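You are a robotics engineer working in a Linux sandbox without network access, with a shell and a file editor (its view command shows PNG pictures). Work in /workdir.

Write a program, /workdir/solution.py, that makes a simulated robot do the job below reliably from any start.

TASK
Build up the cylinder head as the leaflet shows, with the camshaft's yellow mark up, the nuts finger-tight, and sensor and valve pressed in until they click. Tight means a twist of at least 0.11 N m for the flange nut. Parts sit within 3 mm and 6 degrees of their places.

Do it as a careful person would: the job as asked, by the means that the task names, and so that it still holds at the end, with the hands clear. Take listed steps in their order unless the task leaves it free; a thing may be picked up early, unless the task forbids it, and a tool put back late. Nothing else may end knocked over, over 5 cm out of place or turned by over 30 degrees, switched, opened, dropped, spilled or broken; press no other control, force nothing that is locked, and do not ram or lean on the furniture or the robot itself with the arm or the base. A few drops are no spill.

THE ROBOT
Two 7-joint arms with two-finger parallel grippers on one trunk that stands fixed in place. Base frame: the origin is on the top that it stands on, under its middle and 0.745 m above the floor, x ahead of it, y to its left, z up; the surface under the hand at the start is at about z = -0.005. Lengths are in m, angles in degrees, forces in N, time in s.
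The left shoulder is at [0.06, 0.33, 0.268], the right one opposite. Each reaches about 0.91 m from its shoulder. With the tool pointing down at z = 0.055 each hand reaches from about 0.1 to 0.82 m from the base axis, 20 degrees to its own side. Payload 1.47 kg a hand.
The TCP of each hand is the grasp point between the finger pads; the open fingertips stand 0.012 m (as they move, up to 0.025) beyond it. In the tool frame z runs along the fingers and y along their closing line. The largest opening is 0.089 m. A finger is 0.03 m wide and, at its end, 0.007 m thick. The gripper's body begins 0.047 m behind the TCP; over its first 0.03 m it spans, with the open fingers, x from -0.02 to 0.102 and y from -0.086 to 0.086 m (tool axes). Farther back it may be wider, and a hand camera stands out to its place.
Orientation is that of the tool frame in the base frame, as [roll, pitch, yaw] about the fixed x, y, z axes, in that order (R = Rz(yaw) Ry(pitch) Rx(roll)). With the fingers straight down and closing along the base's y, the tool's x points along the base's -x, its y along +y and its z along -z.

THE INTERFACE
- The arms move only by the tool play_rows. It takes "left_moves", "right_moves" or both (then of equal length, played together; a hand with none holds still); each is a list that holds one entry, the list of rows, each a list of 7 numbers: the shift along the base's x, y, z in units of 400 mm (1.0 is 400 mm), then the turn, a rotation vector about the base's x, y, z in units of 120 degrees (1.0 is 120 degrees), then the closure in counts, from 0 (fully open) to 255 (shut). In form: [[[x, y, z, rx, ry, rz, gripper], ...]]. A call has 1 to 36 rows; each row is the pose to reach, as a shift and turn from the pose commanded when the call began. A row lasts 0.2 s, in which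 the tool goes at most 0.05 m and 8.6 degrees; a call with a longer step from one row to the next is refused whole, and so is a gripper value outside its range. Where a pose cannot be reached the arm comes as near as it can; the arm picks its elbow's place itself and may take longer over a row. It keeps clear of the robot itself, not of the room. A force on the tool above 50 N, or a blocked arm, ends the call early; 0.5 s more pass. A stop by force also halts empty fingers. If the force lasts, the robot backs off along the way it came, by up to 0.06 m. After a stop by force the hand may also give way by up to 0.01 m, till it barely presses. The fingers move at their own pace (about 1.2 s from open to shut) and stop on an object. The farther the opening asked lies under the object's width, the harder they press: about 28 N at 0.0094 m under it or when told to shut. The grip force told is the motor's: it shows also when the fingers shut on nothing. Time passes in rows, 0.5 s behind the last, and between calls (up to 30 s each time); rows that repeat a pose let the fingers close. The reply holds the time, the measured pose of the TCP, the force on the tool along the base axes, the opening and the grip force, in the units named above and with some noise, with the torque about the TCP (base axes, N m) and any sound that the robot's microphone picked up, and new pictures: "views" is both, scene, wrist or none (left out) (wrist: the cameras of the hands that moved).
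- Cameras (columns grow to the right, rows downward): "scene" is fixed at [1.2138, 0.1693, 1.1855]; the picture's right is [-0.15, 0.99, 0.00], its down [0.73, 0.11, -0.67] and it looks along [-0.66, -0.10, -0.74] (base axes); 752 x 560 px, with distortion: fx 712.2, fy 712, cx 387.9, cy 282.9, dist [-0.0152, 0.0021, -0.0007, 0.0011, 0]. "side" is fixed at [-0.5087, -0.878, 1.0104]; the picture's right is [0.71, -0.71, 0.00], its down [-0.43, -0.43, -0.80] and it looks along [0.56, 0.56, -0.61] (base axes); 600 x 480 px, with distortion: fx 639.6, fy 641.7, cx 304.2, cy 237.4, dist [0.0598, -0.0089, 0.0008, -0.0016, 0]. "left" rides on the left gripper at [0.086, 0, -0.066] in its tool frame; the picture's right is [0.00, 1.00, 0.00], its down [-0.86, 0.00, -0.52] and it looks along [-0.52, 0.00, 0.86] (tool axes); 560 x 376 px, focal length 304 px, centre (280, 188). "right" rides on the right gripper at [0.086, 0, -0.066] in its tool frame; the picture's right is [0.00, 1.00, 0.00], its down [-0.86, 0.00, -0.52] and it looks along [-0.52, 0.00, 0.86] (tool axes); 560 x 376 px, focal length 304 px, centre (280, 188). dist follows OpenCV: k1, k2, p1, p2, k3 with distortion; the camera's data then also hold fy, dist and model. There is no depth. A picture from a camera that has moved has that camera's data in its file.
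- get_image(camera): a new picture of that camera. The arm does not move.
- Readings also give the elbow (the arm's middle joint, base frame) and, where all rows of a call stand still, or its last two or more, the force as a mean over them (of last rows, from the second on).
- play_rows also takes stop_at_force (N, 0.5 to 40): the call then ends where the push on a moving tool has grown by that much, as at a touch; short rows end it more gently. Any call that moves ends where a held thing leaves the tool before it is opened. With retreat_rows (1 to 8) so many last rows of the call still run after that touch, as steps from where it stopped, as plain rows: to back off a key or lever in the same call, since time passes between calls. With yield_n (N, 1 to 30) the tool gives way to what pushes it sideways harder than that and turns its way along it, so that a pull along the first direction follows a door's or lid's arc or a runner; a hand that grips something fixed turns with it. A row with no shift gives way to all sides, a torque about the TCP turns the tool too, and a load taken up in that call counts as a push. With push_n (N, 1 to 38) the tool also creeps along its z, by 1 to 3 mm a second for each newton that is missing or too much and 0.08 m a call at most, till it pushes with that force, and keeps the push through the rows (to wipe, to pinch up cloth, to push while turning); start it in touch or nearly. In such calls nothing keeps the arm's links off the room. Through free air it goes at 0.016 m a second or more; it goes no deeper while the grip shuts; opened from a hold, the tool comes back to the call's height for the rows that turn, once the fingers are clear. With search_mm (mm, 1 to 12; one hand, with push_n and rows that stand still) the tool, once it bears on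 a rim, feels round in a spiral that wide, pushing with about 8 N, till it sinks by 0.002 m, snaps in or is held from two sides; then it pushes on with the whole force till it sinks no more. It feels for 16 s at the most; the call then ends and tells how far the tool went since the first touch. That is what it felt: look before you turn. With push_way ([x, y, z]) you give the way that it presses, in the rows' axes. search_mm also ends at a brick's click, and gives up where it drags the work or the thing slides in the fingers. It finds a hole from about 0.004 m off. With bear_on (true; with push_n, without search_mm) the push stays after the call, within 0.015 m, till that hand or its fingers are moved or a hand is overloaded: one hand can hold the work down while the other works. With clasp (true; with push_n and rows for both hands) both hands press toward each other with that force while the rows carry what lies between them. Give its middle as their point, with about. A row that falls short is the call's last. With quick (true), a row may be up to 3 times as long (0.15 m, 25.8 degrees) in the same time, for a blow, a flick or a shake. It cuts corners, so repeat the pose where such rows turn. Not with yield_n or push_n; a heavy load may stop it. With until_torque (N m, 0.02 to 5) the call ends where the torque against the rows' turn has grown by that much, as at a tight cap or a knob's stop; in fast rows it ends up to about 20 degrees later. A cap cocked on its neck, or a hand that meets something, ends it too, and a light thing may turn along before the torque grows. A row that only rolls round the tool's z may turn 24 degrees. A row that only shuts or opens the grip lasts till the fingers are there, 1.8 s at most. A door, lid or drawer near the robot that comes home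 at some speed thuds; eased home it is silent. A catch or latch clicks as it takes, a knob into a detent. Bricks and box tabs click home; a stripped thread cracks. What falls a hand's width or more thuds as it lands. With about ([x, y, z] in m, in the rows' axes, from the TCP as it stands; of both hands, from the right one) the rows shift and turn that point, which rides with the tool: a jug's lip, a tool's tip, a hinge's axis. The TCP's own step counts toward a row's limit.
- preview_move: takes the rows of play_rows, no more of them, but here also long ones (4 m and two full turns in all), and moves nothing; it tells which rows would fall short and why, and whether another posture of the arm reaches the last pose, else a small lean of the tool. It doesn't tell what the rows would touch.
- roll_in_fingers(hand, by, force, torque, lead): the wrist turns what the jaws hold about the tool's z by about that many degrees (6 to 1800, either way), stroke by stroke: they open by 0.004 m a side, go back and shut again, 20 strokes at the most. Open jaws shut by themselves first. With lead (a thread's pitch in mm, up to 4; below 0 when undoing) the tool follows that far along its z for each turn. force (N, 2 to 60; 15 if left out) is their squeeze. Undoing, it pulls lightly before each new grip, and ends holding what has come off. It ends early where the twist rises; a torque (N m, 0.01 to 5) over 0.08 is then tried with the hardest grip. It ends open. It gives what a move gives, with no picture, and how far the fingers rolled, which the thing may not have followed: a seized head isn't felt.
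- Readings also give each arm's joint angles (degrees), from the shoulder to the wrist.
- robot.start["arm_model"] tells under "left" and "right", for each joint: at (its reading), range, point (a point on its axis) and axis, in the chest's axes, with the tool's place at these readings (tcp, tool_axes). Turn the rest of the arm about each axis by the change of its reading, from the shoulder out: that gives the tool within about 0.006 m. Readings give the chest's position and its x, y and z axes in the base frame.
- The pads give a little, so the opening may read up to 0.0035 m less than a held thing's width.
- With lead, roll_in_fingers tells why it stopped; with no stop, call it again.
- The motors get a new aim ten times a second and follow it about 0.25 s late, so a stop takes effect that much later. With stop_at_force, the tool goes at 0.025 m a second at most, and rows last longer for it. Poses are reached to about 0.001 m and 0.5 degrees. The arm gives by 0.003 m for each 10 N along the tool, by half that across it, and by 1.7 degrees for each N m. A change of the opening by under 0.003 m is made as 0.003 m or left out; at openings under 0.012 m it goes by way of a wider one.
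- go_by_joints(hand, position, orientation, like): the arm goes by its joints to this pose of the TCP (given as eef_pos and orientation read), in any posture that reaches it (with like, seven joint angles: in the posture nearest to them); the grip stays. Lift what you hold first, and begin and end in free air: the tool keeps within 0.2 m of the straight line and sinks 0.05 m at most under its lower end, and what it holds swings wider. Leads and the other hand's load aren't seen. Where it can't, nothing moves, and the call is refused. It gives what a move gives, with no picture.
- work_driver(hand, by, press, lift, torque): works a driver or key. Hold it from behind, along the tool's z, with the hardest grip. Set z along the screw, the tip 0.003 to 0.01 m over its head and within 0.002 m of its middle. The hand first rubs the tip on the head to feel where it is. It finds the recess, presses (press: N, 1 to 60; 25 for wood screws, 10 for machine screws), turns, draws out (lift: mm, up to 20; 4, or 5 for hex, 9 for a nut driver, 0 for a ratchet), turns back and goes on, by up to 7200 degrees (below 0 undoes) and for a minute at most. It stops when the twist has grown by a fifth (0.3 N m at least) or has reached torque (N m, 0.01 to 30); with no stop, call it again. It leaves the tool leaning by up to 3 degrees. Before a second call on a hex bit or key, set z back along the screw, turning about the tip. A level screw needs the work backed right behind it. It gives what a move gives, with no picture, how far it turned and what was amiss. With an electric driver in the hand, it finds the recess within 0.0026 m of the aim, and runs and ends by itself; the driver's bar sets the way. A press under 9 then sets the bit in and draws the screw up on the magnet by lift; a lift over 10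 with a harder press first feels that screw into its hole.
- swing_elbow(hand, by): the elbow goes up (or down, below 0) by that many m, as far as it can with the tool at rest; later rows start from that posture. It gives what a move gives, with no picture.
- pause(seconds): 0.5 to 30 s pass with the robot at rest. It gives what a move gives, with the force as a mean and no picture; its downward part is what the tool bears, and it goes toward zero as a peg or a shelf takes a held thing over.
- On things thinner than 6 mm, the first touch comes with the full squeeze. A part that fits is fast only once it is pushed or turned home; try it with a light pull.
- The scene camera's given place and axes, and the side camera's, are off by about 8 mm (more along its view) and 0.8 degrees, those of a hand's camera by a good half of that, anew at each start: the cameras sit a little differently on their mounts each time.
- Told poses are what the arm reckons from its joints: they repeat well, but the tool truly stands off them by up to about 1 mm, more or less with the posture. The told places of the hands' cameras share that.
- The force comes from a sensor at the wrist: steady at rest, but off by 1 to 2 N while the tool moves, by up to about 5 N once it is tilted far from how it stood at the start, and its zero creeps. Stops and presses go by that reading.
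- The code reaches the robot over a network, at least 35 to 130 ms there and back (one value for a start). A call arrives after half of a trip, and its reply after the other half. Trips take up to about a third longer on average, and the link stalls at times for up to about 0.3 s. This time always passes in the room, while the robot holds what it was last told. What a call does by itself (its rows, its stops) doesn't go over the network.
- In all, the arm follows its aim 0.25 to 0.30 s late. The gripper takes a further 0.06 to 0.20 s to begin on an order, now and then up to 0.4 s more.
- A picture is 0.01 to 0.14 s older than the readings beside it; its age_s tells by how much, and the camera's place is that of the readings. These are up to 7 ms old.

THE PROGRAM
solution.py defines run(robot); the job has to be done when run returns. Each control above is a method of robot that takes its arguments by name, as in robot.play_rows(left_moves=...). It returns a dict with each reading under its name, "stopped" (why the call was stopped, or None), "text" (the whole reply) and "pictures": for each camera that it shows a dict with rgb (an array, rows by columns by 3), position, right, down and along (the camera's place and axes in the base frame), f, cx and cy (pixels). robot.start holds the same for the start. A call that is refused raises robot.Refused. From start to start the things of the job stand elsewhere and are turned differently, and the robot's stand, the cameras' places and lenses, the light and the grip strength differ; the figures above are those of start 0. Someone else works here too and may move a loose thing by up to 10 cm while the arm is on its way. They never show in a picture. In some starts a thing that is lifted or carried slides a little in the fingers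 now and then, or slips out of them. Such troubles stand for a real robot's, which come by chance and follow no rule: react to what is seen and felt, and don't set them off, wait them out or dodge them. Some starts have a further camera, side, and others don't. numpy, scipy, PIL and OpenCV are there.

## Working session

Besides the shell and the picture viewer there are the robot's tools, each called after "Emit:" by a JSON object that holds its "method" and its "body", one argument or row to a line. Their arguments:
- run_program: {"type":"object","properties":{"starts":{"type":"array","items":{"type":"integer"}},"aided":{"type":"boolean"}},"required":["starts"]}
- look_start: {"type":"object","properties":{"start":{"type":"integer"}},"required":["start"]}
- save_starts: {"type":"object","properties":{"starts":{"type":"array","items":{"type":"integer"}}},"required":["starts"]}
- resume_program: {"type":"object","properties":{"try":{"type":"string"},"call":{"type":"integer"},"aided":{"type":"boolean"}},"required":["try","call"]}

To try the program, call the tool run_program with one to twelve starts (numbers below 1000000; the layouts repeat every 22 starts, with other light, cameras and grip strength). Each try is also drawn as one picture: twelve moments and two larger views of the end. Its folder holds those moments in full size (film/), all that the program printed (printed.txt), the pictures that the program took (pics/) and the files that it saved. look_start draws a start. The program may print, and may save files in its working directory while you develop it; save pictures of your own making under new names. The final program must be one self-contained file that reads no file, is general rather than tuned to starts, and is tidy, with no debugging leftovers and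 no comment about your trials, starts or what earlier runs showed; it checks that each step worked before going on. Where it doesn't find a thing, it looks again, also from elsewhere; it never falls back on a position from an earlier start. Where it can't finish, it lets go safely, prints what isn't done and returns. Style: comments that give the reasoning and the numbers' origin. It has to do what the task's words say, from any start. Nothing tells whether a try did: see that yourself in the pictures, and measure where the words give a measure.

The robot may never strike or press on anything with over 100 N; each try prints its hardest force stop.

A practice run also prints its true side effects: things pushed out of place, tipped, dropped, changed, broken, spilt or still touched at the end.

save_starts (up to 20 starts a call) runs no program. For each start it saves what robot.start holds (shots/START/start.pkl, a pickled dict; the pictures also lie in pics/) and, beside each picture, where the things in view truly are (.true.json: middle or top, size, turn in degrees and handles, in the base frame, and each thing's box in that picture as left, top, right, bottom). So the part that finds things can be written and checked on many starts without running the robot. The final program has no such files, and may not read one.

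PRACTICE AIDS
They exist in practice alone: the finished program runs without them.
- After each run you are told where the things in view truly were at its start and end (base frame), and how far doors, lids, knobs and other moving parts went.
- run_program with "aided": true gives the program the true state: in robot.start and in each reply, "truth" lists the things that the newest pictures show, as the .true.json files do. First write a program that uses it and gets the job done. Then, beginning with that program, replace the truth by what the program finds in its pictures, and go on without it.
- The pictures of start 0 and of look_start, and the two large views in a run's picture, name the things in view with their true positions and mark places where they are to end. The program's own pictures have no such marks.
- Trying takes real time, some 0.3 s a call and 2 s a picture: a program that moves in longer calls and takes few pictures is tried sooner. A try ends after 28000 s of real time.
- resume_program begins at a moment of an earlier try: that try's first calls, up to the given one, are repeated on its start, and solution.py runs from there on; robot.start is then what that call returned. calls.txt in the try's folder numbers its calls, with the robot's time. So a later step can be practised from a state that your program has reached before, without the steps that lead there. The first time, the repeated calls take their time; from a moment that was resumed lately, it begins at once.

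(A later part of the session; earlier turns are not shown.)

```bash
cd /workdir && ls src dev && wc -l src/*.py && cat src/10_basics.py src/20_shapes.py src/25_hand.py
```

```text
dev:
ba.py
ba0.pkl
base.py
body.py
build.sh
cal.pkl
e1.py
e2.py
ed.py
fb2.py
fitbody.py
geo.py
hm.py
hm2.py
kin.py
last.sh
lib.py
mock.py
mont.py
ortho.py
plan.py
pr.sh
pv.pkl
s1.py
st
state.py
t1.py
t2.py
t3.py
t4.py
t5.py
t6.py
t7.py
t8.py
t9.py
tk.py
truth.py
wrap.py
x1.py
x10.py
x11.py
x12.py
x13.py
x14.py
x15.py
x16.py
x2.py
x3.py
x4.py
x5.py
x6.py
x7.py
x8.py
x9.py

src:
10_basics.py
20_shapes.py
25_hand.py
30_vision.py
35_fit.py
40_find.py
45_parts.py
50_move.py
60_grasps.py
70_job.py
  169 src/10_basics.py
  178 src/20_shapes.py
  151 src/25_hand.py
  146 src/30_vision.py
   79 src/35_fit.py
  114 src/40_find.py
   78 src/45_parts.py
  221 src/50_move.py
  118 src/60_grasps.py
  489 src/70_job.py
 1743 total
"""Builds up the cylinder head in the leaflet's order.

The hand cameras survey the bench and are calibrated on the head's bolt holes. Each part is then
looked at from close by, gripped in a way that is clear of everything around it, and fitted by
feel. A part that cannot be gripped as its place needs is first put down on a free spot.

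Poses are 4 x 4 matrices in the base frame. Lengths are in m, those of shapes in mm.
"""
import contextlib
import functools
import heapq
import itertools
import math
import re
from collections import Counter, namedtuple

import cv2
import numpy as np
from scipy import ndimage
from scipy.optimize import least_squares
from scipy.sparse.csgraph import dijkstra
from scipy.spatial.transform import Rotation as Rot

MM = 0.001
X, Y, UP = np.eye(3)
inverse = np.linalg.inv


class Failed(Exception):
    """An attempt did not work; another may be made."""


class Lost(Failed):
    """A part went missing; the second argument is the place where it was last known."""


# ---------------------------------------------------------------------------- geometry

def length(v):
    return np.linalg.norm(v, axis=-1)


def unit(v):
    return v / np.maximum(length(v), 1e-12)[..., None]


def dot(a, b):
    return (a * b).sum(-1)


def apply(R, v):
    return (R @ np.asarray(v)[..., None])[..., 0]


def turn(axis, angle):
    """Rotation matrices about unit axes by angles in radians; both may be stacks."""
    vectors = np.asarray(axis) * np.asarray(angle)[..., None]
    return Rot.from_rotvec(vectors.reshape(-1, 3)).as_matrix().reshape(vectors.shape + (3,))


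def angle_about(axis, a, b):
    """The turn about the axis, in radians, that takes direction a nearest to direction b."""
    return np.arctan2(dot(axis, np.cross(a, b)), dot(a, b) - dot(axis, a) * dot(axis, b))


def pose(p=(0, 0, 0), R=np.eye(3)):
    T = np.zeros(np.shape(R)[:-2] + (4, 4))
    T[..., :3, :3], T[..., :3, 3], T[..., 3, 3] = R, p, 1
    return T


def frame(origin, axes):
    """A pose from three axes that are told with few digits."""
    return pose(origin, Rot.from_matrix(np.transpose(axes)).as_matrix())


def raised(T, height):
    return pose(height * UP) @ T


def spin(axis, degrees):
    return pose(R=turn(axis, np.radians(degrees)))


def placed(T, points):
    """Points of a frame in the frame around it; for a stack of poses, one set of points each."""
    return points @ T[..., :3, :3].swapaxes(-1, -2) + (T[:3, 3] if T.ndim == 2 else T[:, None, :3, 3])


def nudged(T, twist):
    """The pose shifted by twist[:3] and turned about its own origin by twist[3:]."""
    return pose(T[:3, 3] + twist[:3], Rot.from_rotvec(twist[3:]).as_matrix() @ T[:3, :3])


def degrees_apart(A, B):
    cosine = ((A[:3, :3] * B[:3, :3]).sum() - 1) / 2
    return np.degrees(np.arccos(np.clip(cosine, -1, 1)))


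def pointing_down(yaw, tilt=0, roll=0):
    """A tool that points down, with its camera toward yaw; a positive tilt raises the camera."""
    return spin(UP, yaw) @ spin(X, 180 + roll) @ spin(Y, tilt)


def heading(v):
    return np.degrees(np.arctan2(v[1], v[0]))


class Grid:
    """Square cells over the bench; rows run along x, columns along y."""

    def __init__(self, low=(-0.12, -0.80), high=(0.88, 0.80), cell=0.002):
        self.low, self.cell = np.array(low), cell
        self.shape = tuple(np.round((high - self.low) / cell).astype(int))

    def index(self, points):
        cells = np.rint((points[..., :2] - self.low) / self.cell).astype(int)
        return tuple(np.clip(cells[..., k], 0, self.shape[k] - 1) for k in (0, 1))

    def point(self, row, column):
        return self.low + self.cell * np.stack([row, column], -1)

    def cover(self, clouds):
        """The cells under the convex hulls of some clouds of points."""
        return hull_mask(self.shape, [((c[:, :2] - self.low) / self.cell)[:, ::-1] for c in clouds])


def hull_mask(shape, clouds):
    mask = np.zeros(shape, np.uint8)
    for cloud in clouds:
        corners = np.rint(np.clip(cloud, -4000, 4000) * 8).astype(np.int32)
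        cv2.fillConvexPoly(mask, cv2.convexHull(corners), 1, shift=3)
    return mask > 0


def disc(cells):
    return np.uint8(np.hypot(*np.mgrid[-cells:cells + 1, -cells:cells + 1]) <= cells + 0.3)


def grown(mask, cells):
    return cv2.dilate(mask.astype(np.uint8), disc(cells)) > 0


BENCH = Grid()


class Room:
    """Whatever stands on the bench, as a map of heights: all is solid below its top."""

    REACHES = np.array([0, 1, 2, 4, 6, 9, 13, 18, 24, 31, 39])

    def __init__(self, floor, heights, things=()):
        self.floor, heights = floor, np.float32(np.where(heights > floor, heights, -1))
        for cloud in (cloud for thing in things for cloud in thing.clouds()):
            np.maximum(heights, cloud[:, 2].max(), heights, where=BENCH.cover([cloud]))
        # Layer k holds the highest point within REACHES[k] cells.
        self.layers = np.dstack(list(itertools.accumulate(
            map(disc, np.diff(self.REACHES)), cv2.dilate, initial=heights)))
        self.aside = np.float32(np.r_[0, self.REACHES[:-1] + 1] * BENCH.cell)

    def from_things(self, points):
        """The distance of points from the nearest thing; at most 80 mm is told."""
        above = np.maximum(np.float32(points[..., 2:]) - self.layers[BENCH.index(points)], 0)
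        return np.sqrt((above**2 + self.aside**2).min(-1, initial=0.08**2))

    def clearance(self, points):
        return np.minimum(self.from_things(points), points[..., 2] - self.floor)


# ---------------------------------------------------------------------------- shapes
# All sizes are in mm and were measured on the things themselves, with the hand cameras.

def ring(radius, x=0, y=0, corners=24):
    angles = np.arange(corners) * 2 * np.pi / corners
    return np.c_[x + radius * np.cos(angles), y + radius * np.sin(angles)]


def box(half_x, half_y, x=0, y=0):
    return np.array([[1, -1], [1, 1], [-1, 1], [-1, -1]]) * [half_x, half_y] + [x, y]


def wrapped(*outlines):
    return cv2.convexHull(np.concatenate(outlines).astype(np.float32))[:, 0].astype(float)


def level(outline, z):
    return np.c_[outline, np.full(len(outline), z)]


def closed(line):
    return np.r_[line, line[:1]]


def dotted(a, b):
    """Points at most 3 mm apart, from a up to b."""
    return np.linspace(a, b, 1 + int(math.dist(a, b) / 0.003), endpoint=False)


def circle(radius, z, x=0, y=0):
    return closed(level(ring(radius, x, y), z))


class Shape:
    """Convex prisms (outline, bottom, top) along z, and lines that show on their faces."""

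    def __init__(self, prisms, marks=()):
        self.prisms = [(outline * MM, low * MM, high * MM) for outline, low, high in prisms]
        rims = [level(outline, z) for outline, *ends in self.prisms for z in ends]
        self.lines = [closed(rim) for rim in rims] + [mark * MM for mark in marks]
        self.clouds = [np.r_[a, b] for a, b in zip(rims[::2], rims[1::2])]
        self.corners = np.concatenate(rims)
        self.faces = []
        for outline, low, high in self.prisms:
            normals = unit(np.cross(level(np.roll(outline, -1, 0) - outline, 0), UP))
            self.faces.append((np.r_[normals, [UP, -UP]],
                               np.r_[dot(normals[:, :2], outline), high, -low]))

    def edges(self, eye):
        """Starts and ends of all edges and contours as seen from a point in the shape's frame."""
        starts, ends = [line[:-1] for line in self.lines], [line[1:] for line in self.lines]
        for (outline, low, high), (normals, offsets) in zip(self.prisms, self.faces):
            facing = (normals @ eye > offsets)[:-2]
            sharp = dot(normals[:-2], np.roll(normals[:-2], 1, 0)) < 0.8
            upright = outline[sharp | (facing != np.roll(facing, 1))]
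            starts.append(level(upright, low))
            ends.append(level(upright, high))
        return np.concatenate(starts), np.concatenate(ends)

    def hides(self, points, eye):
        """Which lines of sight pass through the shape, deeper than a skin of 0.15 mm."""
        hidden = np.zeros(len(points), bool)
        for normals, offsets in self.faces:
            rate = (eye - points) @ normals.T + 1e-12
            crossing = (offsets - 0.15 * MM - points @ normals.T) / rate
            enters = np.where(rate < 0, crossing, 0).max(1, initial=0)
            hidden |= enters < np.where(rate > 0, crossing, 1).min(1, initial=1)
        return hidden


class Thing:
    """A shape at a pose."""

    def __init__(self, shape, T):
        self.shape, self.T = shape, T

    @property
    def at(self):
        return self.T[:3, 3]

    def clouds(self):
        return [placed(self.T, cloud) for cloud in self.shape.clouds]

    def is_like(self, other):
        return (self.shape is other.shape and length(self.at - other.at) < 0.006
                and abs(self.T - other.T)[2, 2] < 0.5)

    def hides(self, points, eye):
        back = inverse(self.T)
        return self.shape.hides(placed(back, points), placed(back, eye))


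# The head's frame: origin in the middle of its deck, x away from the robot, y along the camshaft.
DECK = 98.5
BOLT_HOLES = np.array([(x, y, 0) for x in (-42, 42) for y in (-145, -45, 45, 145)])
INLET_BORES, EXHAUST_BORES = (-101, -65, 65, 101), (-137, -30, 30, 137)
BEARINGS = (0, 167, -167)
STUDS = [(x, y) for y in BEARINGS for x in (-24, 24)]
SENSOR_BOSS, VALVE_BOSS = (-44, -83), (-44, 83)
HEAD_BULK = [(box(67, 184), -DECK, 0)] + [(box(33, 9, 0, y), 0, 42) for y in BEARINGS]
HEAD = Shape(
    HEAD_BULK + [(ring(3.9, x, y, 12), 42, 78) for x, y in STUDS]
    + [(ring(18, 0, y), 0, 14) for y in INLET_BORES]
    + [(ring(16.2, 0, y), 0, 14) for y in EXHAUST_BORES]
    + [(ring(13.5, *SENSOR_BOSS), 0, 18), (ring(10.5, *VALVE_BOSS), 0, 18)],
    [circle(radius, 0, x, y) for x, y, _ in BOLT_HOLES for radius in (5.2, 10)])

# The robot's feet are the arms' flanges and the camera post's base and bracket. With the arms'
# columns and the flat plates under them, they make its stand.
FOOT_PRISMS = [(ring(63, 60, 330), -8, 12), (ring(63, 60, -330), -8, 12),
               (ring(55), -10, 60), (box(90, 27, -15), 60, 105)]
FEET = Thing(Shape(FOOT_PRISMS), pose())
STAND = Thing(Shape(FOOT_PRISMS + [(outline + (60, y), -8, top) for y in (330, -330)
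                                   for outline, top in ((box(87, 80), -2), (ring(46), 240))]), pose())


class Kind(Shape):
    """A kind of part. Its frame has z up, as it is fitted, and the origin on its axis.

    rests: the ways it can lie, the usual one first; each a turn about x and the origin's height.
    spans: the directions along which the jaws can close on it, each with its width.
    """

    def __init__(self, name, prisms, marks, rests, spans, brass=False):
        super().__init__(prisms, marks)
        self.name, self.brass = name, brass
        self.rests = [pose(height * MM * UP) @ spin(X, angle) for angle, height in rests]
        self.spans = [(direction, width * MM) for direction, width in spans]
        self.surface = np.concatenate([
            level(dotted(a, b), z) for outline, low, high in self.prisms
            for a, b in itertools.pairwise(closed(outline)) for z, in [*dotted([low], [high]), [high]]])


def around(width, angles):
    return [(turn(UP, np.radians(angle)) @ X, width) for angle in angles]


def tappet(name, radius):
    """A bucket, open below, with a chamfer round its top."""
    return Kind(name, [(ring(radius), -13, 12.3)],
                [circle(radius - 0.7, 13), circle(radius - 2, -13)],
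                [(0, 13), (90, radius), (180, 13)], around(2 * radius, range(0, 180, 15)) + [(UP, 26)])


def plug(name, radii, ends, brass):
    """Spigot, body and connector, one on the other."""
    return Kind(name, list(zip(map(ring, radii), ends, ends[1:])), [], [(90, radii[1])],
                [(X, 2 * radii[1]), (UP, ends[-1] - ends[0])], brass)


def cap_arch(y):
    angles = np.linspace(0, np.pi, 13)
    return np.c_[12 * np.cos(angles), np.full(13, y), 12 * np.sin(angles) - 13]


def lobe(z, phase):
    nose = 14 * np.cos(np.radians(phase)), 14 * np.sin(np.radians(phase))
    return wrapped(ring(15), ring(6, *nose)), z - 5.5, z + 5.5


INLET, EXHAUST = tappet('inlet tappet', 15), tappet('exhaust tappet', 13)
CAP = Kind('bearing cap', [(wrapped(ring(9, -24), ring(9, 24)), -13, 13)],
           [circle(4.6, z, x) for x in (-24, 24) for z in (-13, 13)] + [cap_arch(-9), cap_arch(9)],
           [(0, 13), (90, 9), (180, 13)], [(Y, 18), (UP, 26), (X, 66)])
NUT = Kind('flange nut', [(ring(8.5), -6, -4), (ring(7.5, corners=6), -4, 6)],
           [circle(4.2, z) for z in (-6, 6)], [(0, 6), (101, 7.5), (180, 6)],
           around(13, (30, 90, 150)) + [(X, 17)], brass=True)
SENSOR = plug('sensor', (8.2, 13.5, 7.7), (-34.7, -17.3, 17.3, 30), brass=True)
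VALVE = plug('valve', (5.9, 10.7, 7.6), (-29, -11.1, 11.1, 23.6), brass=False)
PLUGS = SENSOR, VALVE
# The camshaft's z runs from the middle journal to the sprocket, and its y toward the yellow mark.
LOBES = {-137: 225, -101: 315, -65: 45, -30: 315, 30: 225, 65: 135, 101: 45, 137: 135}
CAMSHAFT = Kind('camshaft', [(ring(10), -182, 195), (ring(25.5), 195, 201),
                             (ring(14), 154, 156), (ring(14), 178, 180)]
                + [(ring(11.4), z - 10, z + 10) for z in BEARINGS]
                + [lobe(z, phase) for z, phase in LOBES.items()], [], [], [])


# ---------------------------------------------------------------------------- the robot's body

FULL_GAP = 0.0887
CAMERA_AT, CAMERA_LOOKS = np.array([0.086, 0, -0.066]), np.array([-0.52, 0, 0.86])


def looking_at(target, distance, yaw, tilt):
    """The tool pose that has a target in the middle of its picture; tilt 31 looks straight down."""
    return pose(target) @ pointing_down(yaw, tilt) @ pose(-CAMERA_AT - distance * CAMERA_LOOKS)


def fingertip(gap):
    """How far the fingertips stand beyond the TCP: each finger swings on a 55 mm link."""
    return np.sqrt(0.055**2 - (gap / 2 - 0.009)**2) - 0.030


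def jaws(gap):
    """Both fingers with their linkage, in the tool's frame."""
    inner, tip = gap / 2 / MM, fingertip(gap) / MM
    # Half the width, then from and to beyond the pad's face, then from and to behind the tip.
    blocks = ((15.5, 0, 7, 0, 9), (15.5, 0, 13, 9, 39), (10, 2, 22, 39, 50), (10, 0, 33, 50, 66),
              (8, 0, 41, 66, 76), (8, 0, 46, 76, 100))
    return Shape([(box(half, (far - near) / 2, 0, side * (inner + (far + near) / 2)),
                   tip - back, tip - front)
                  for half, near, far, front, back in blocks for side in (1, -1)])


# The gripper's body in two steps, the box on its back, the camera, its strut, and the flange.
PALM = Shape([(box(21, 45), -77, -47), (box(37, 50), -150, -77), (box(13, 18, -43), -120, -82),
              (box(15, 15, 95), -100, -64), (box(29, 15, 66), -130, -85), (box(40, 40), -180, -150)])


@functools.lru_cache(None)
def skin(gap, spacing):
    """Points on the hand's blocks, about so far apart near the tips and twice that elsewhere."""
    points = []
    for block in jaws(gap).clouds + PALM.clouds:
        low, high = block.min(0), block.max(0)
        counts = np.ceil((high - low) / spacing / (1 if high[2] > 0 else 2)).astype(int)
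        steps = np.indices(counts + 1).reshape(3, -1).T
        points.append(low + (high - low) * steps[(steps % counts == 0).any(1)] / counts)
    return np.concatenate(points)


def beads(capsules):
    """Capsules (from, to, radius) in mm, as the centres and radii of balls 30 mm apart, in m."""
    balls = np.concatenate([np.linspace((*a, radius), (*b, radius), 2 + int(math.dist(a, b) / 30))
                            for a, b, radius in capsules]) * MM
    return balls[:, :3], balls[:, 3]


def distance_to(points, centres, radii):
    """From each point to the nearest of some balls."""
    return (length(points[..., None, :] - centres) - radii).min(-1)


# The arms' columns, and the camera post that leans back between them.
TRUNK = beads([((60, 330, 0), (60, 330, 268), 46), ((60, -330, 0), (60, -330, 268), 46),
               ((0, 0, 100), (-200, 0, 900), 18)])


class Arm:
    """An arm's kinematics, from the joint axes that the robot reports. Postures are in degrees."""

    # For each link, capsules round the right arm as it points straight up, from its shoulder.
    LINKS = (
        [((0, 0, 0), (0, 20, 0), 50)],
        [((0, 68, 0), (0, 68, 90), 46), ((0, 68, 90), (0, 0, 150), 42)],
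        [((0, 0, 150), (0, 0, 230), 45), ((0, 0, 230), (52, 0, 293), 45)],
        [((52, -65, 293), (-10, -65, 345), 44), ((-10, -65, 345), (-25, 0, 410), 40)],
        [((-25, 0, 410), (-25, 0, 490), 42), ((-25, 0, 490), (-25, -60, 560), 26),
         ((-25, -60, 560), (-25, -55, 636), 32)],
        [((-25, -20, 636), (-101, 0, 636), 42), ((-101, 0, 636), (-101, 0, 720), 42)])
    # The same for the hand, in the tool's frame.
    HAND = (((0, 0, -95), (0, 0, -160), 45), ((0, -45, -45), (0, 45, -45), 25),
            ((30, 0, -110), (92, 0, -82), 22), ((0, -30, 5), (0, 30, 5), 0))

    def __init__(self, start, side):
        model = start['arm_model'][side]
        chest = frame(start['chest position'], start['chest axes'])
        self.range = np.array(model['range'])
        self.axis, self.point = unit(model['axis'] @ chest[:3, :3].T), placed(chest, model['point'])
        # All is referred to the posture in which every joint reads zero.
        links = self.links(-np.array(model['at']))
        self.axis = apply(links[:, :3, :3], self.axis)
        self.point = apply(links[:, :3, :3], self.point) + links[:, :3, 3]
        self.upright = links[6] @ chest @ frame(model['tcp'], model['tool_axes'])
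        self.shoulder, self.outward = self.point[1], np.sign(self.point[1, 1])
        centres, radii = zip(*map(beads, self.LINKS))
        self.centres = [self.shoulder + c * [1, -self.outward, 1] for c in centres]
        self.centres.append(placed(self.upright, beads(self.HAND)[0]))
        self.radii = np.concatenate([*radii, beads(self.HAND)[1]])
        self.link = np.repeat(range(7), [len(c) for c in self.centres])

    def links(self, postures):
        """How each link has moved from the zero posture, for one posture or a stack."""
        moved = [np.eye(4)]
        for axis, point, angles in zip(self.axis, self.point, np.radians(postures).T):
            R = turn(axis, angles)
            moved.append(moved[-1] @ pose(point - R @ point, R))
        return np.array(moved[1:])

    def tool(self, postures):
        return self.links(postures)[6] @ self.upright

    def balls(self, postures):
        return np.concatenate(list(map(placed, self.links(postures), self.centres)), -2)

    def postures(self, T):
        """Postures that reach a tool pose: for each angle of the last joint, in closed form."""
        a, shoulder, elbow, wrist = self.axis, *self.point[1::2]
        last = T @ inverse(self.upright)
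        q7 = np.radians(np.arange(-170, 171))
        R6 = last[:3, :3] @ turn(a[6], -q7)
        reach = placed(last, self.point[6]) + R6 @ (wrist - self.point[6]) - shoulder
        # The distance from shoulder to wrist sets the elbow.
        upper, fore = length(elbow - shoulder), length(wrist - elbow)
        bend = (upper**2 + fore**2 - dot(reach, reach)) / (2 * upper * fore)
        q4 = angle_about(a[3], wrist - elbow, shoulder - elbow) - np.arccos(bend.clip(-1, 1))
        q4 = (q4 + np.pi / 2) % (2 * np.pi) - np.pi / 2
        R4 = turn(a[3], q4)
        bent, aim = unit(elbow - shoulder + R4 @ (wrist - elbow)), unit(reach)
        normal = unit(np.cross(bent, aim))
        aimed = turn(normal, angle_about(normal, bent, aim))
        # The arm then swivels about that line until the fifth and sixth axes are square.
        a5, a6 = apply(aimed, R4 @ a[4]), R6 @ a[5]
        fixed = dot(aim, a5) * dot(aim, a6)
        c, s = dot(a5, a6) - fixed, dot(np.cross(aim, a5), a6)
        square = -fixed / np.maximum(np.hypot(c, s), 1e-9)
        found = []
        for branch, side in itertools.product((1, -1), repeat=2):
            R3 = turn(aim, np.arctan2(s, c) + branch * np.arccos(square.clip(-1, 1))) @ aimed
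            R56, a2 = (R3 @ R4).swapaxes(1, 2) @ R6, side * unit(np.cross(a[0], R3 @ a[2]))
            found.append(np.c_[
                angle_about(a[0], a[1], a2), angle_about(a2, a[2], R3 @ a[2]),
                -angle_about(a[2], a[1], apply(R3.swapaxes(1, 2), a2)), q4,
                angle_about(a[4], a[5], R56 @ a[5]), -angle_about(a[5], a[4], a[4] @ R56), q7,
            ][(abs(bend) < 1) & (abs(square) < 1)])
        q = np.degrees(np.concatenate(found))
        # Postures with the wrist turned over are left out: the controller does not always find them.
        return q[((q > self.range[:, 0] + 6) & (q < self.range[:, 1] - 6)).all(1) & (abs(q[:, 4]) < 115)]

    def strain(self, postures, T):
        """How awkward postures are. Best is the arm facing its work, with the elbow up, the wrist
        bent the usual way and all joints far from their stops."""
        q1, q2, q3, q4, q5, q6, q7 = postures.T
        facing = -self.outward * heading(T[:3, 3] - self.shoulder)
        return (0.3 * (abs(q1 - facing) + abs(q3) + abs(q5)) + 2 * abs(q3 * np.sin(np.radians(q2)))
                + 70 * (q6 < 0) + 3 * np.maximum([20 - abs(q6), 35 - q4, q4 - 165, abs(q7) - 150], 0).sum(0))
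```

```bash
cd /workdir && cat src/50_move.py src/60_grasps.py
```

```text
# ---------------------------------------------------------------------------- moving a hand

class Hand:
    """One arm with its gripper and camera. The load is what it holds, placed in the tool's frame."""

    def __init__(self, robot, side):
        self.robot, self.side, self.reply = robot, side, robot.start
        self.arm, self.camera = Arm(robot.start, side), Camera()
        self.opening, self.load, self.other = self.gap, None, None
        # Only one arm works at a time; the other one reckons with this posture.
        self.resting = self.joints

    def reading(self, name):
        return np.array(self.reply[f'{self.side}_{name}'])

    @property
    def T(self):
        return pose(self.reading('eef_pos'),
                    Rot.from_euler('xyz', self.reading('orientation'), degrees=True).as_matrix())

    @property
    def gap(self):
        return float(self.reading('finger_gap'))

    @property
    def joints(self):
        return self.reading('joint angles')

    @property
    def held(self):
        return Thing(self.load.shape, self.T @ self.load.T)

    def call(self, control, **arguments):
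        """Runs a control and returns why it stopped, if it did."""
        self.reply = getattr(self.robot, control)(**arguments)
        stopped = self.reply['stopped'] or ''
        if self.load and ('left the tool' in stopped or self.gap < 0.005):
            part, self.load = self.held, None
            raise Lost(f'the {part.shape.name} slipped out of the fingers', part.at)
        return stopped

    def rows(self, T, step):
        """A straight move. It starts from the measured pose, so it mends what the last one missed."""
        here = self.T
        shift, swing = (T - here)[:3, 3], Rot.from_matrix((T @ inverse(here))[:3, :3]).as_rotvec(True)
        count = int(min(max(length(shift) / step, length(swing) / 7) + 1, 36))
        return {f'{self.side}_moves': [[
            np.r_[share * shift / 0.4, share * swing / 120, 255 * max(1 - self.opening / FULL_GAP, 0)]
            .tolist() for share in np.arange(1, count + 1) / count]]}

    def feel(self, T, step=0.005, **how):
        """Moves in a way that may meet something; returns why it stopped, if it did."""
        rows = self.rows(T, step)
        if length((T - self.T)[:3, 3]) > 0.02:
            short = re.findall(r'short by ([.\d]+) m and ([.\d]+)', self.robot.preview_move(**rows)['text'])
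            if (np.array(short, float).reshape(-1, 2) > (0.003, 2)).any():
                raise Failed('the arm cannot go straight there')
        return self.call('play_rows', **rows, **how)

    def move(self, T, step=0.03):
        if self.feel(T, step):
            raise Failed('the hand met something')

    def lower(self, T, step):
        """Goes down to a pose, or until it touches; returns how far above the pose it is then."""
        self.feel(T, step, stop_at_force=5)
        return (self.T - T)[2, 3]

    def press(self, force, depth):
        """Presses down up to a force, by some depth at most; returns whether it heard a click.

        The arm gives 0.3 to 0.8 mm for each newton, so a step of 1.2 mm adds 4 N at most. Under
        the load it also bends sideways, which would jam a plug, so each step yields to that.
        """
        unloaded, start = self.reading('ft_force'), self.T
        asked = push = gone = np.zeros(3)
        for _ in range(int((depth + force * 0.8 * MM) / 0.0012) + 1):
            step = np.r_[push[:2] * 0.2 * MM, -0.0012]
            self.feel(pose(step) @ self.T)
            asked, gone = asked + step, (self.T - start)[:3, 3]
            push, clicked = self.reading('ft_force') - unloaded, self.heard('snap|click')
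            if clicked or push[2] > force or -gone[2] > depth:
                break
        self.feel(pose(gone - asked) @ self.T)
        return clicked

    def heard(self, sounds):
        return bool(re.search(f'heard:.*({sounds})', self.reply['text']))

    def open(self, gap):
        self.load, self.opening = None, gap
        self.feel(self.T)

    def look(self):
        # A row that stands still lets the arm settle first: pictures are older than readings.
        self.feel(self.T, views='wrist')
        return View(self.reply['pictures'][self.side], self.camera, self.T, self.gap)

    def swept_by_load(self):
        """Points on the load. The camshaft can pivot in the jaws until it meets the gripper, at 35 degrees."""
        if not self.load:
            return np.zeros((0, 3))
        sag = 35 * np.sign(self.load.T[0, 2]) * (self.load.shape is CAMSHAFT)
        return np.concatenate([placed(spin(Y, angle) @ self.load.T, self.load.shape.corners[::7])
                               for angle in {0, sag}])

    def clearance(self, tools, room):
        points = np.r_[skin(round(self.gap, 2), 0.012), self.swept_by_load()]
        return room.clearance(placed(tools, points)).min(-1)

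    def slack(self, postures, room):
        """How much nearer the arm might come to anything, in each posture.

        The controller keeps an arm up to 28 mm from itself and the trunk, as they are modelled
        here, and up to 42 mm from the other arm.
        """
        arm, other = self.arm, (self.other.arm.balls(self.other.resting), self.other.arm.radii)
        balls, outer = arm.balls(postures), arm.link > 2
        shoulder = balls[:, None, arm.link < 2], arm.radii[arm.link < 2]
        carried = placed(arm.tool(postures), self.swept_by_load())
        gaps = [(room.clearance(balls) - arm.radii - 0.012)[:, outer & (arm.link < 6)]]
        for own, body, margin in ((outer, TRUNK, 0.028), (outer, other, 0.042), (arm.link > 4, shoulder, 0.028)):
            gaps += [distance_to(balls[:, own], *body) - arm.radii[own] - margin,
                     distance_to(carried, *body) - 0.012]
        return np.concatenate(gaps, 1).min(1)

    def posture(self, T, room, near=None):
        """The easiest posture for a pose, or the nearest to another, and its cost; None if none is clear."""
        postures, best = self.arm.postures(T), None
        cost = self.arm.strain(postures, T) if near is None else length(postures - near)
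        for batch in np.split(cost.argsort(), range(4, len(cost), 40)):
            if not len(batch) or (best and best[1] < cost[batch[0]]):
                break
            slack = self.slack(postures[batch], room)
            total = np.where(slack > 0, cost[batch] + 3000 * np.maximum(0.015 - slack, 0), np.inf)
            if total.min() < (best[1] if best else np.inf):
                best = postures[batch[total.argmin()]], total.min()
        return best

    def free_air(self, T, room):
        """The pose, raised until hand and load have 25 mm of room."""
        for height in np.arange(0, 0.6, 0.02):
            if self.clearance(raised(T, height), room) >= 0.025:
                return raised(T, height)
        raise Failed('there is no free air above the place')

    def travel(self, T, room, near=None):
        """Goes straight up into free air, and from there by the joints to the free air over a pose."""
        there = self.posture(self.free_air(T, room), room, near)
        if not there:
            raise Failed('the place is out of reach')
        if self.clearance(self.T, room) < 0.02:
            self.move(self.free_air(self.T, room), 0.02)
        self.swing(there[0], room)

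    def swing(self, goal, room):
        """Takes the shortest clear chain of joint moves through postures high over the bench."""
        ends = [self.joints, goal]
        steps = np.r_[np.outer((0.06, 0.13, 0.22, 0.32), UP), level(ring(0.12, corners=5), 0.08)]
        stations = [self.posture(pose(step) @ self.arm.tool(end), room, end)
                    for end in ends for step in steps]
        stations += [self.posture(self.outstretched(yaw, 0.36), room) for yaw in range(-120, 121, 30)]
        postures = np.array(ends + [station[0] for station in stations if station])
        # Each stop on the way costs as much as 25 degrees of travel.
        cost = length((postures[:, None] - postures) * [1, 2, 1, 1, 0.5, 0.5, 0.2]) + 25
        here = refusals = 0
        while here != 1:
            following = dijkstra(cost, indices=1, return_predecessors=True)[1]
            if following[here] < 0 or refusals > 3:
                raise Failed('there is no clear way')
            a = here
            while a != 1 and self.way_is_clear(postures[a], postures[following[a]], room):
                a = following[a]
            if a == 1 and self.go_by_joints(postures[following[here]]):
                here = following[here]
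            else:
                a, refusals = (here, refusals + 1) if a == 1 else (a, refusals)
                cost[a, following[a]] = cost[following[a], a] = np.inf
                postures[here] = self.joints

    def outstretched(self, yaw, radius):
        """A pose high over the bench, in the direction yaw from the shoulder."""
        place = self.arm.shoulder + turn(UP, np.radians(yaw)) @ [radius, 0, 0.15]
        return pose(place) @ pointing_down(yaw)

    def way_is_clear(self, start, goal, room):
        postures = np.linspace(start, goal, 3 + int(abs(goal - start).max() / 2))
        tools = self.arm.tool(postures)
        return self.clearance(tools, room).min() > 0.015 and self.slack(postures[1:-1], room).min() > -MM

    def go_by_joints(self, goal):
        """Turns all joints evenly to a posture; returns whether the controller went along.

        On a wide or sagging arc, or a long move through odd postures, it may seek a posture and
        a way of its own, blind to the room. Such moves are cut into pieces.
        """
        def in_one_piece(postures, points):
            bulge = length(points - np.linspace(points[0], points[-1], len(points))).max()
            odd = postures[:, 5].min() < 25 or abs(postures[:, 4]).max() > 70
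            return (bulge < 0.17 and points[:, 2].min() > points[[0, -1], 2].min() - 0.035
                    and not (odd and np.ptp(postures, axis=0).max() > 22))

        postures, most = np.linspace(self.joints, goal, 33), 32
        while len(postures) > 1 and most:
            tools = self.arm.tool(postures[:most + 1])
            end = max((k for k in range(1, len(tools))
                       if in_one_piece(postures[:k + 1], tools[:k + 1, :3, 3])), default=1)
            try:
                stopped = self.call(
                    'go_by_joints', hand=self.side, position=tools[end, :3, 3].tolist(),
                    orientation=Rot.from_matrix(tools[end, :3, :3]).as_euler('xyz', True).tolist(),
                    like=postures[end].tolist())
            except self.robot.Refused:
                most = end // 2
                continue
            if stopped or abs(self.joints - postures[end]).max() > 60:
                raise Failed('the arm did not get where it was sent')
            postures = postures[end:]
        return len(postures) == 1


# ---------------------------------------------------------------------------- ways to hold a part

# A tool pose that is on offer, how wide the jaws are open there, and what speaks against it.
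# Costs are on the scale of Arm.strain. The width is that of the part between the jaws.
Option = namedtuple('Option', 'T opening cost width', defaults=(0, 0))


def openings(T, width, cost):
    return [Option(T, width + spare, cost + more, width) for spare, more in ((0.012, 0), (0.007, 30))]


def grasps(point, width, yaw, tilt, below, cost, aside=0.0, roll=0):
    """Options with a point between the pads and the fingers' lowest corner so far below it."""
    sine, cosine = np.sin(np.radians(abs(tilt))), np.cos(np.radians(tilt))
    # A tilted finger holds by its corner, unless its middle reaches 5 mm past the point.
    inset = np.clip((below - 0.005 * cosine) / (sine + 1e-9), below / (sine + cosine), 0.0155)
    inside = (aside - np.sign(tilt) * (0.0155 - inset), 0,
              fingertip(width) - (below - inset * sine) / cosine)
    return openings(pose(point) @ pointing_down(yaw, tilt, roll) @ inverse(pose(inside)), width, cost)


def jaw_yaws(part, spans):
    """The tool yaws at which the jaws close along one of the level spans, each with its width."""
    spans = [(part.T[:3, :3] @ direction, width) for direction, width in spans]
    return [(heading(direction) + side, width)
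            for direction, width in spans for side in (90, -90) if abs(direction[2]) < 0.2]


def lies_right(part):
    if part.shape is CAMSHAFT:
        return abs(mark_angle(part)) < 15
    return abs(part.T[2, 2] - part.shape.rests[0][2, 2]) < 0.2


def mark_angle(shaft):
    return np.degrees(angle_about(shaft.T[:3, 2], UP, shaft.T[:3, 1]))


def fitting_grasps(part):
    """The ways to take a part that leave it free to go into its place."""
    kind, found = part.shape, []
    if kind is CAMSHAFT:
        # The pads bear on the lobes at 30 and 65 mm, since on a single lobe the shaft would
        # pivot. The two are equally wide only when the fingers point along the mark.
        for side, tilt in itertools.product((1, -1), (0, 8, -8)):
            found += grasps(placed(part.T, 0.047 * UP), 0.031, heading(side * part.T[:3, 2]), tilt,
                            0.014, 4 * abs(tilt), roll=side * mark_angle(part))
    elif kind in PLUGS:
        # Taken at 45 degrees as it lies, it is held at 45 degrees when upright. The grip is
        # toward the connector, so that the fingers' other corner stays short of the boss.
        width, back = kind.spans[0][1], 0.003 if kind is SENSOR else 0.007
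        for tilt in (45, 35, 55):
            found += grasps(placed(part.T, back * UP), width, heading(-part.T[:3, 2]), tilt,
                            width / 2 - 0.0025, 3 * abs(tilt - 45))
    elif kind is NUT and lies_right(part):
        for yaw, width in jaw_yaws(part, kind.spans[:3]):
            found += grasps(part.at, width, yaw, 0, 0.0025, 0)
    elif lies_right(part):
        # A seated tappet stands 11.5 mm proud of its bore, so only the top 10 mm are held.
        spans = kind.spans[:1] if kind is CAP else kind.spans
        for (yaw, width), aside in itertools.product(jaw_yaws(part, spans), (0, 0.006, -0.006)):
            found += grasps(part.at + 0.010 * UP, width, yaw, 0, 0.007, 40 * bool(aside), aside)
    return found


def handling_grasps(part, wall):
    """The ways to take a part just to lay it down again. Beside a wall the jaws must close along it."""
    if part.shape is CAMSHAFT:
        # The middle journal is round, and near enough to the centre of gravity at 19 mm.
        return [grasp for side in (1, -1) for tilt in (0, 8, -8) for roll in range(-40, 41, 10)
                for grasp in grasps(placed(part.T, 0.004 * UP), 0.0228, heading(side * part.T[:3, 2]),
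                                    tilt, 0.010, 3 * abs(tilt) + abs(roll), roll=roll)]
    surface, found = placed(part.T, part.shape.surface), []
    foot = np.r_[surface[:, :2].mean(0), surface[:, 2].min()]
    yaws = [yaw for yaw, _ in jaw_yaws(part, part.shape.spans)] + [wall + 90 * k for k in range(4)]
    for yaw, tilt, aside, height in itertools.product(
            yaws, (0, 9, -9, 20, -20, 31, -31, 42, -42, 53, -53, 64), range(-21, 22, 3), (2.5, 8)):
        corner = 15.5 * np.sin(np.radians(abs(tilt)))
        tips = (pose(foot) @ spin(UP, yaw) @ pose(np.array([aside, 0, height + corner]) * MM)
                @ pointing_down(0, tilt))
        found += pinch(part, tips, abs(tilt))
    return found


def pinch(part, tips, cost):
    """Options with the middle of the fingers' ends at a pose, if the part can be held that way."""
    def depth(points):
        return np.minimum(0.0155 - abs(points[..., 0]), -points[..., 2])

    inside = inverse(tips) @ part.T
    surface = placed(inside, part.shape.surface)
    between, firmly = (surface[depth(surface) > margin] for margin in (0, 0.003))
    # The pads must bear with their faces: their edges would squeeze the part out.
    if len(firmly) < 8 or np.ptp(between[:, 1]) > np.ptp(firmly[:, 1]) + 0.3 * MM:
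        return []
    a, b = (firmly[abs(firmly[:, 1] - end(firmly[:, 1])) < 0.3 * MM].mean(0) for end in (np.min, np.max))
    width, skew = (b - a)[1], length((b - a)[::2])
    if skew > 0.45 * width:
        return []
    cost += 150 * skew / width + 8000 * max(0.006 - depth(inside[:3, 3]), 0) + 40 * (width > 0.04)
    return openings(tips @ pose((0, (a + b)[1] / 2, -fingertip(width))), width, cost)


def ways_to_lie(part, tool, turn_over):
    """A part on the floor of its frame: as it lies now, or one turn of the wrist nearer to lying right."""
    rests, T = part.shape.rests, pose(R=part.T[:3, :3])
    if part.shape is CAMSHAFT:
        off = mark_angle(part)
        return [raised(spin(X, 88) @ spin(UP, off - np.clip(off, -most, most) * turn_over), 0.020)
                for most in (40, 60)]
    if not turn_over:
        return [raised(T, -placed(T, part.shape.corners)[:, 2].min())]
    rest = rests[0] if part.T[2, 2] > -0.5 else rests[1]
    turns = (spin(tool[:3, 1], angle) @ T for angle in (-90, 90, -79, 79, -101, 101))
    lies = [raised(T, rest[2, 3]) for T in turns if abs(T[2, 2] - rest[2, 2]) < 0.01]
    return [T for T in lies if placed(T, part.shape.corners)[:, 2].min() > -0.002]
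```

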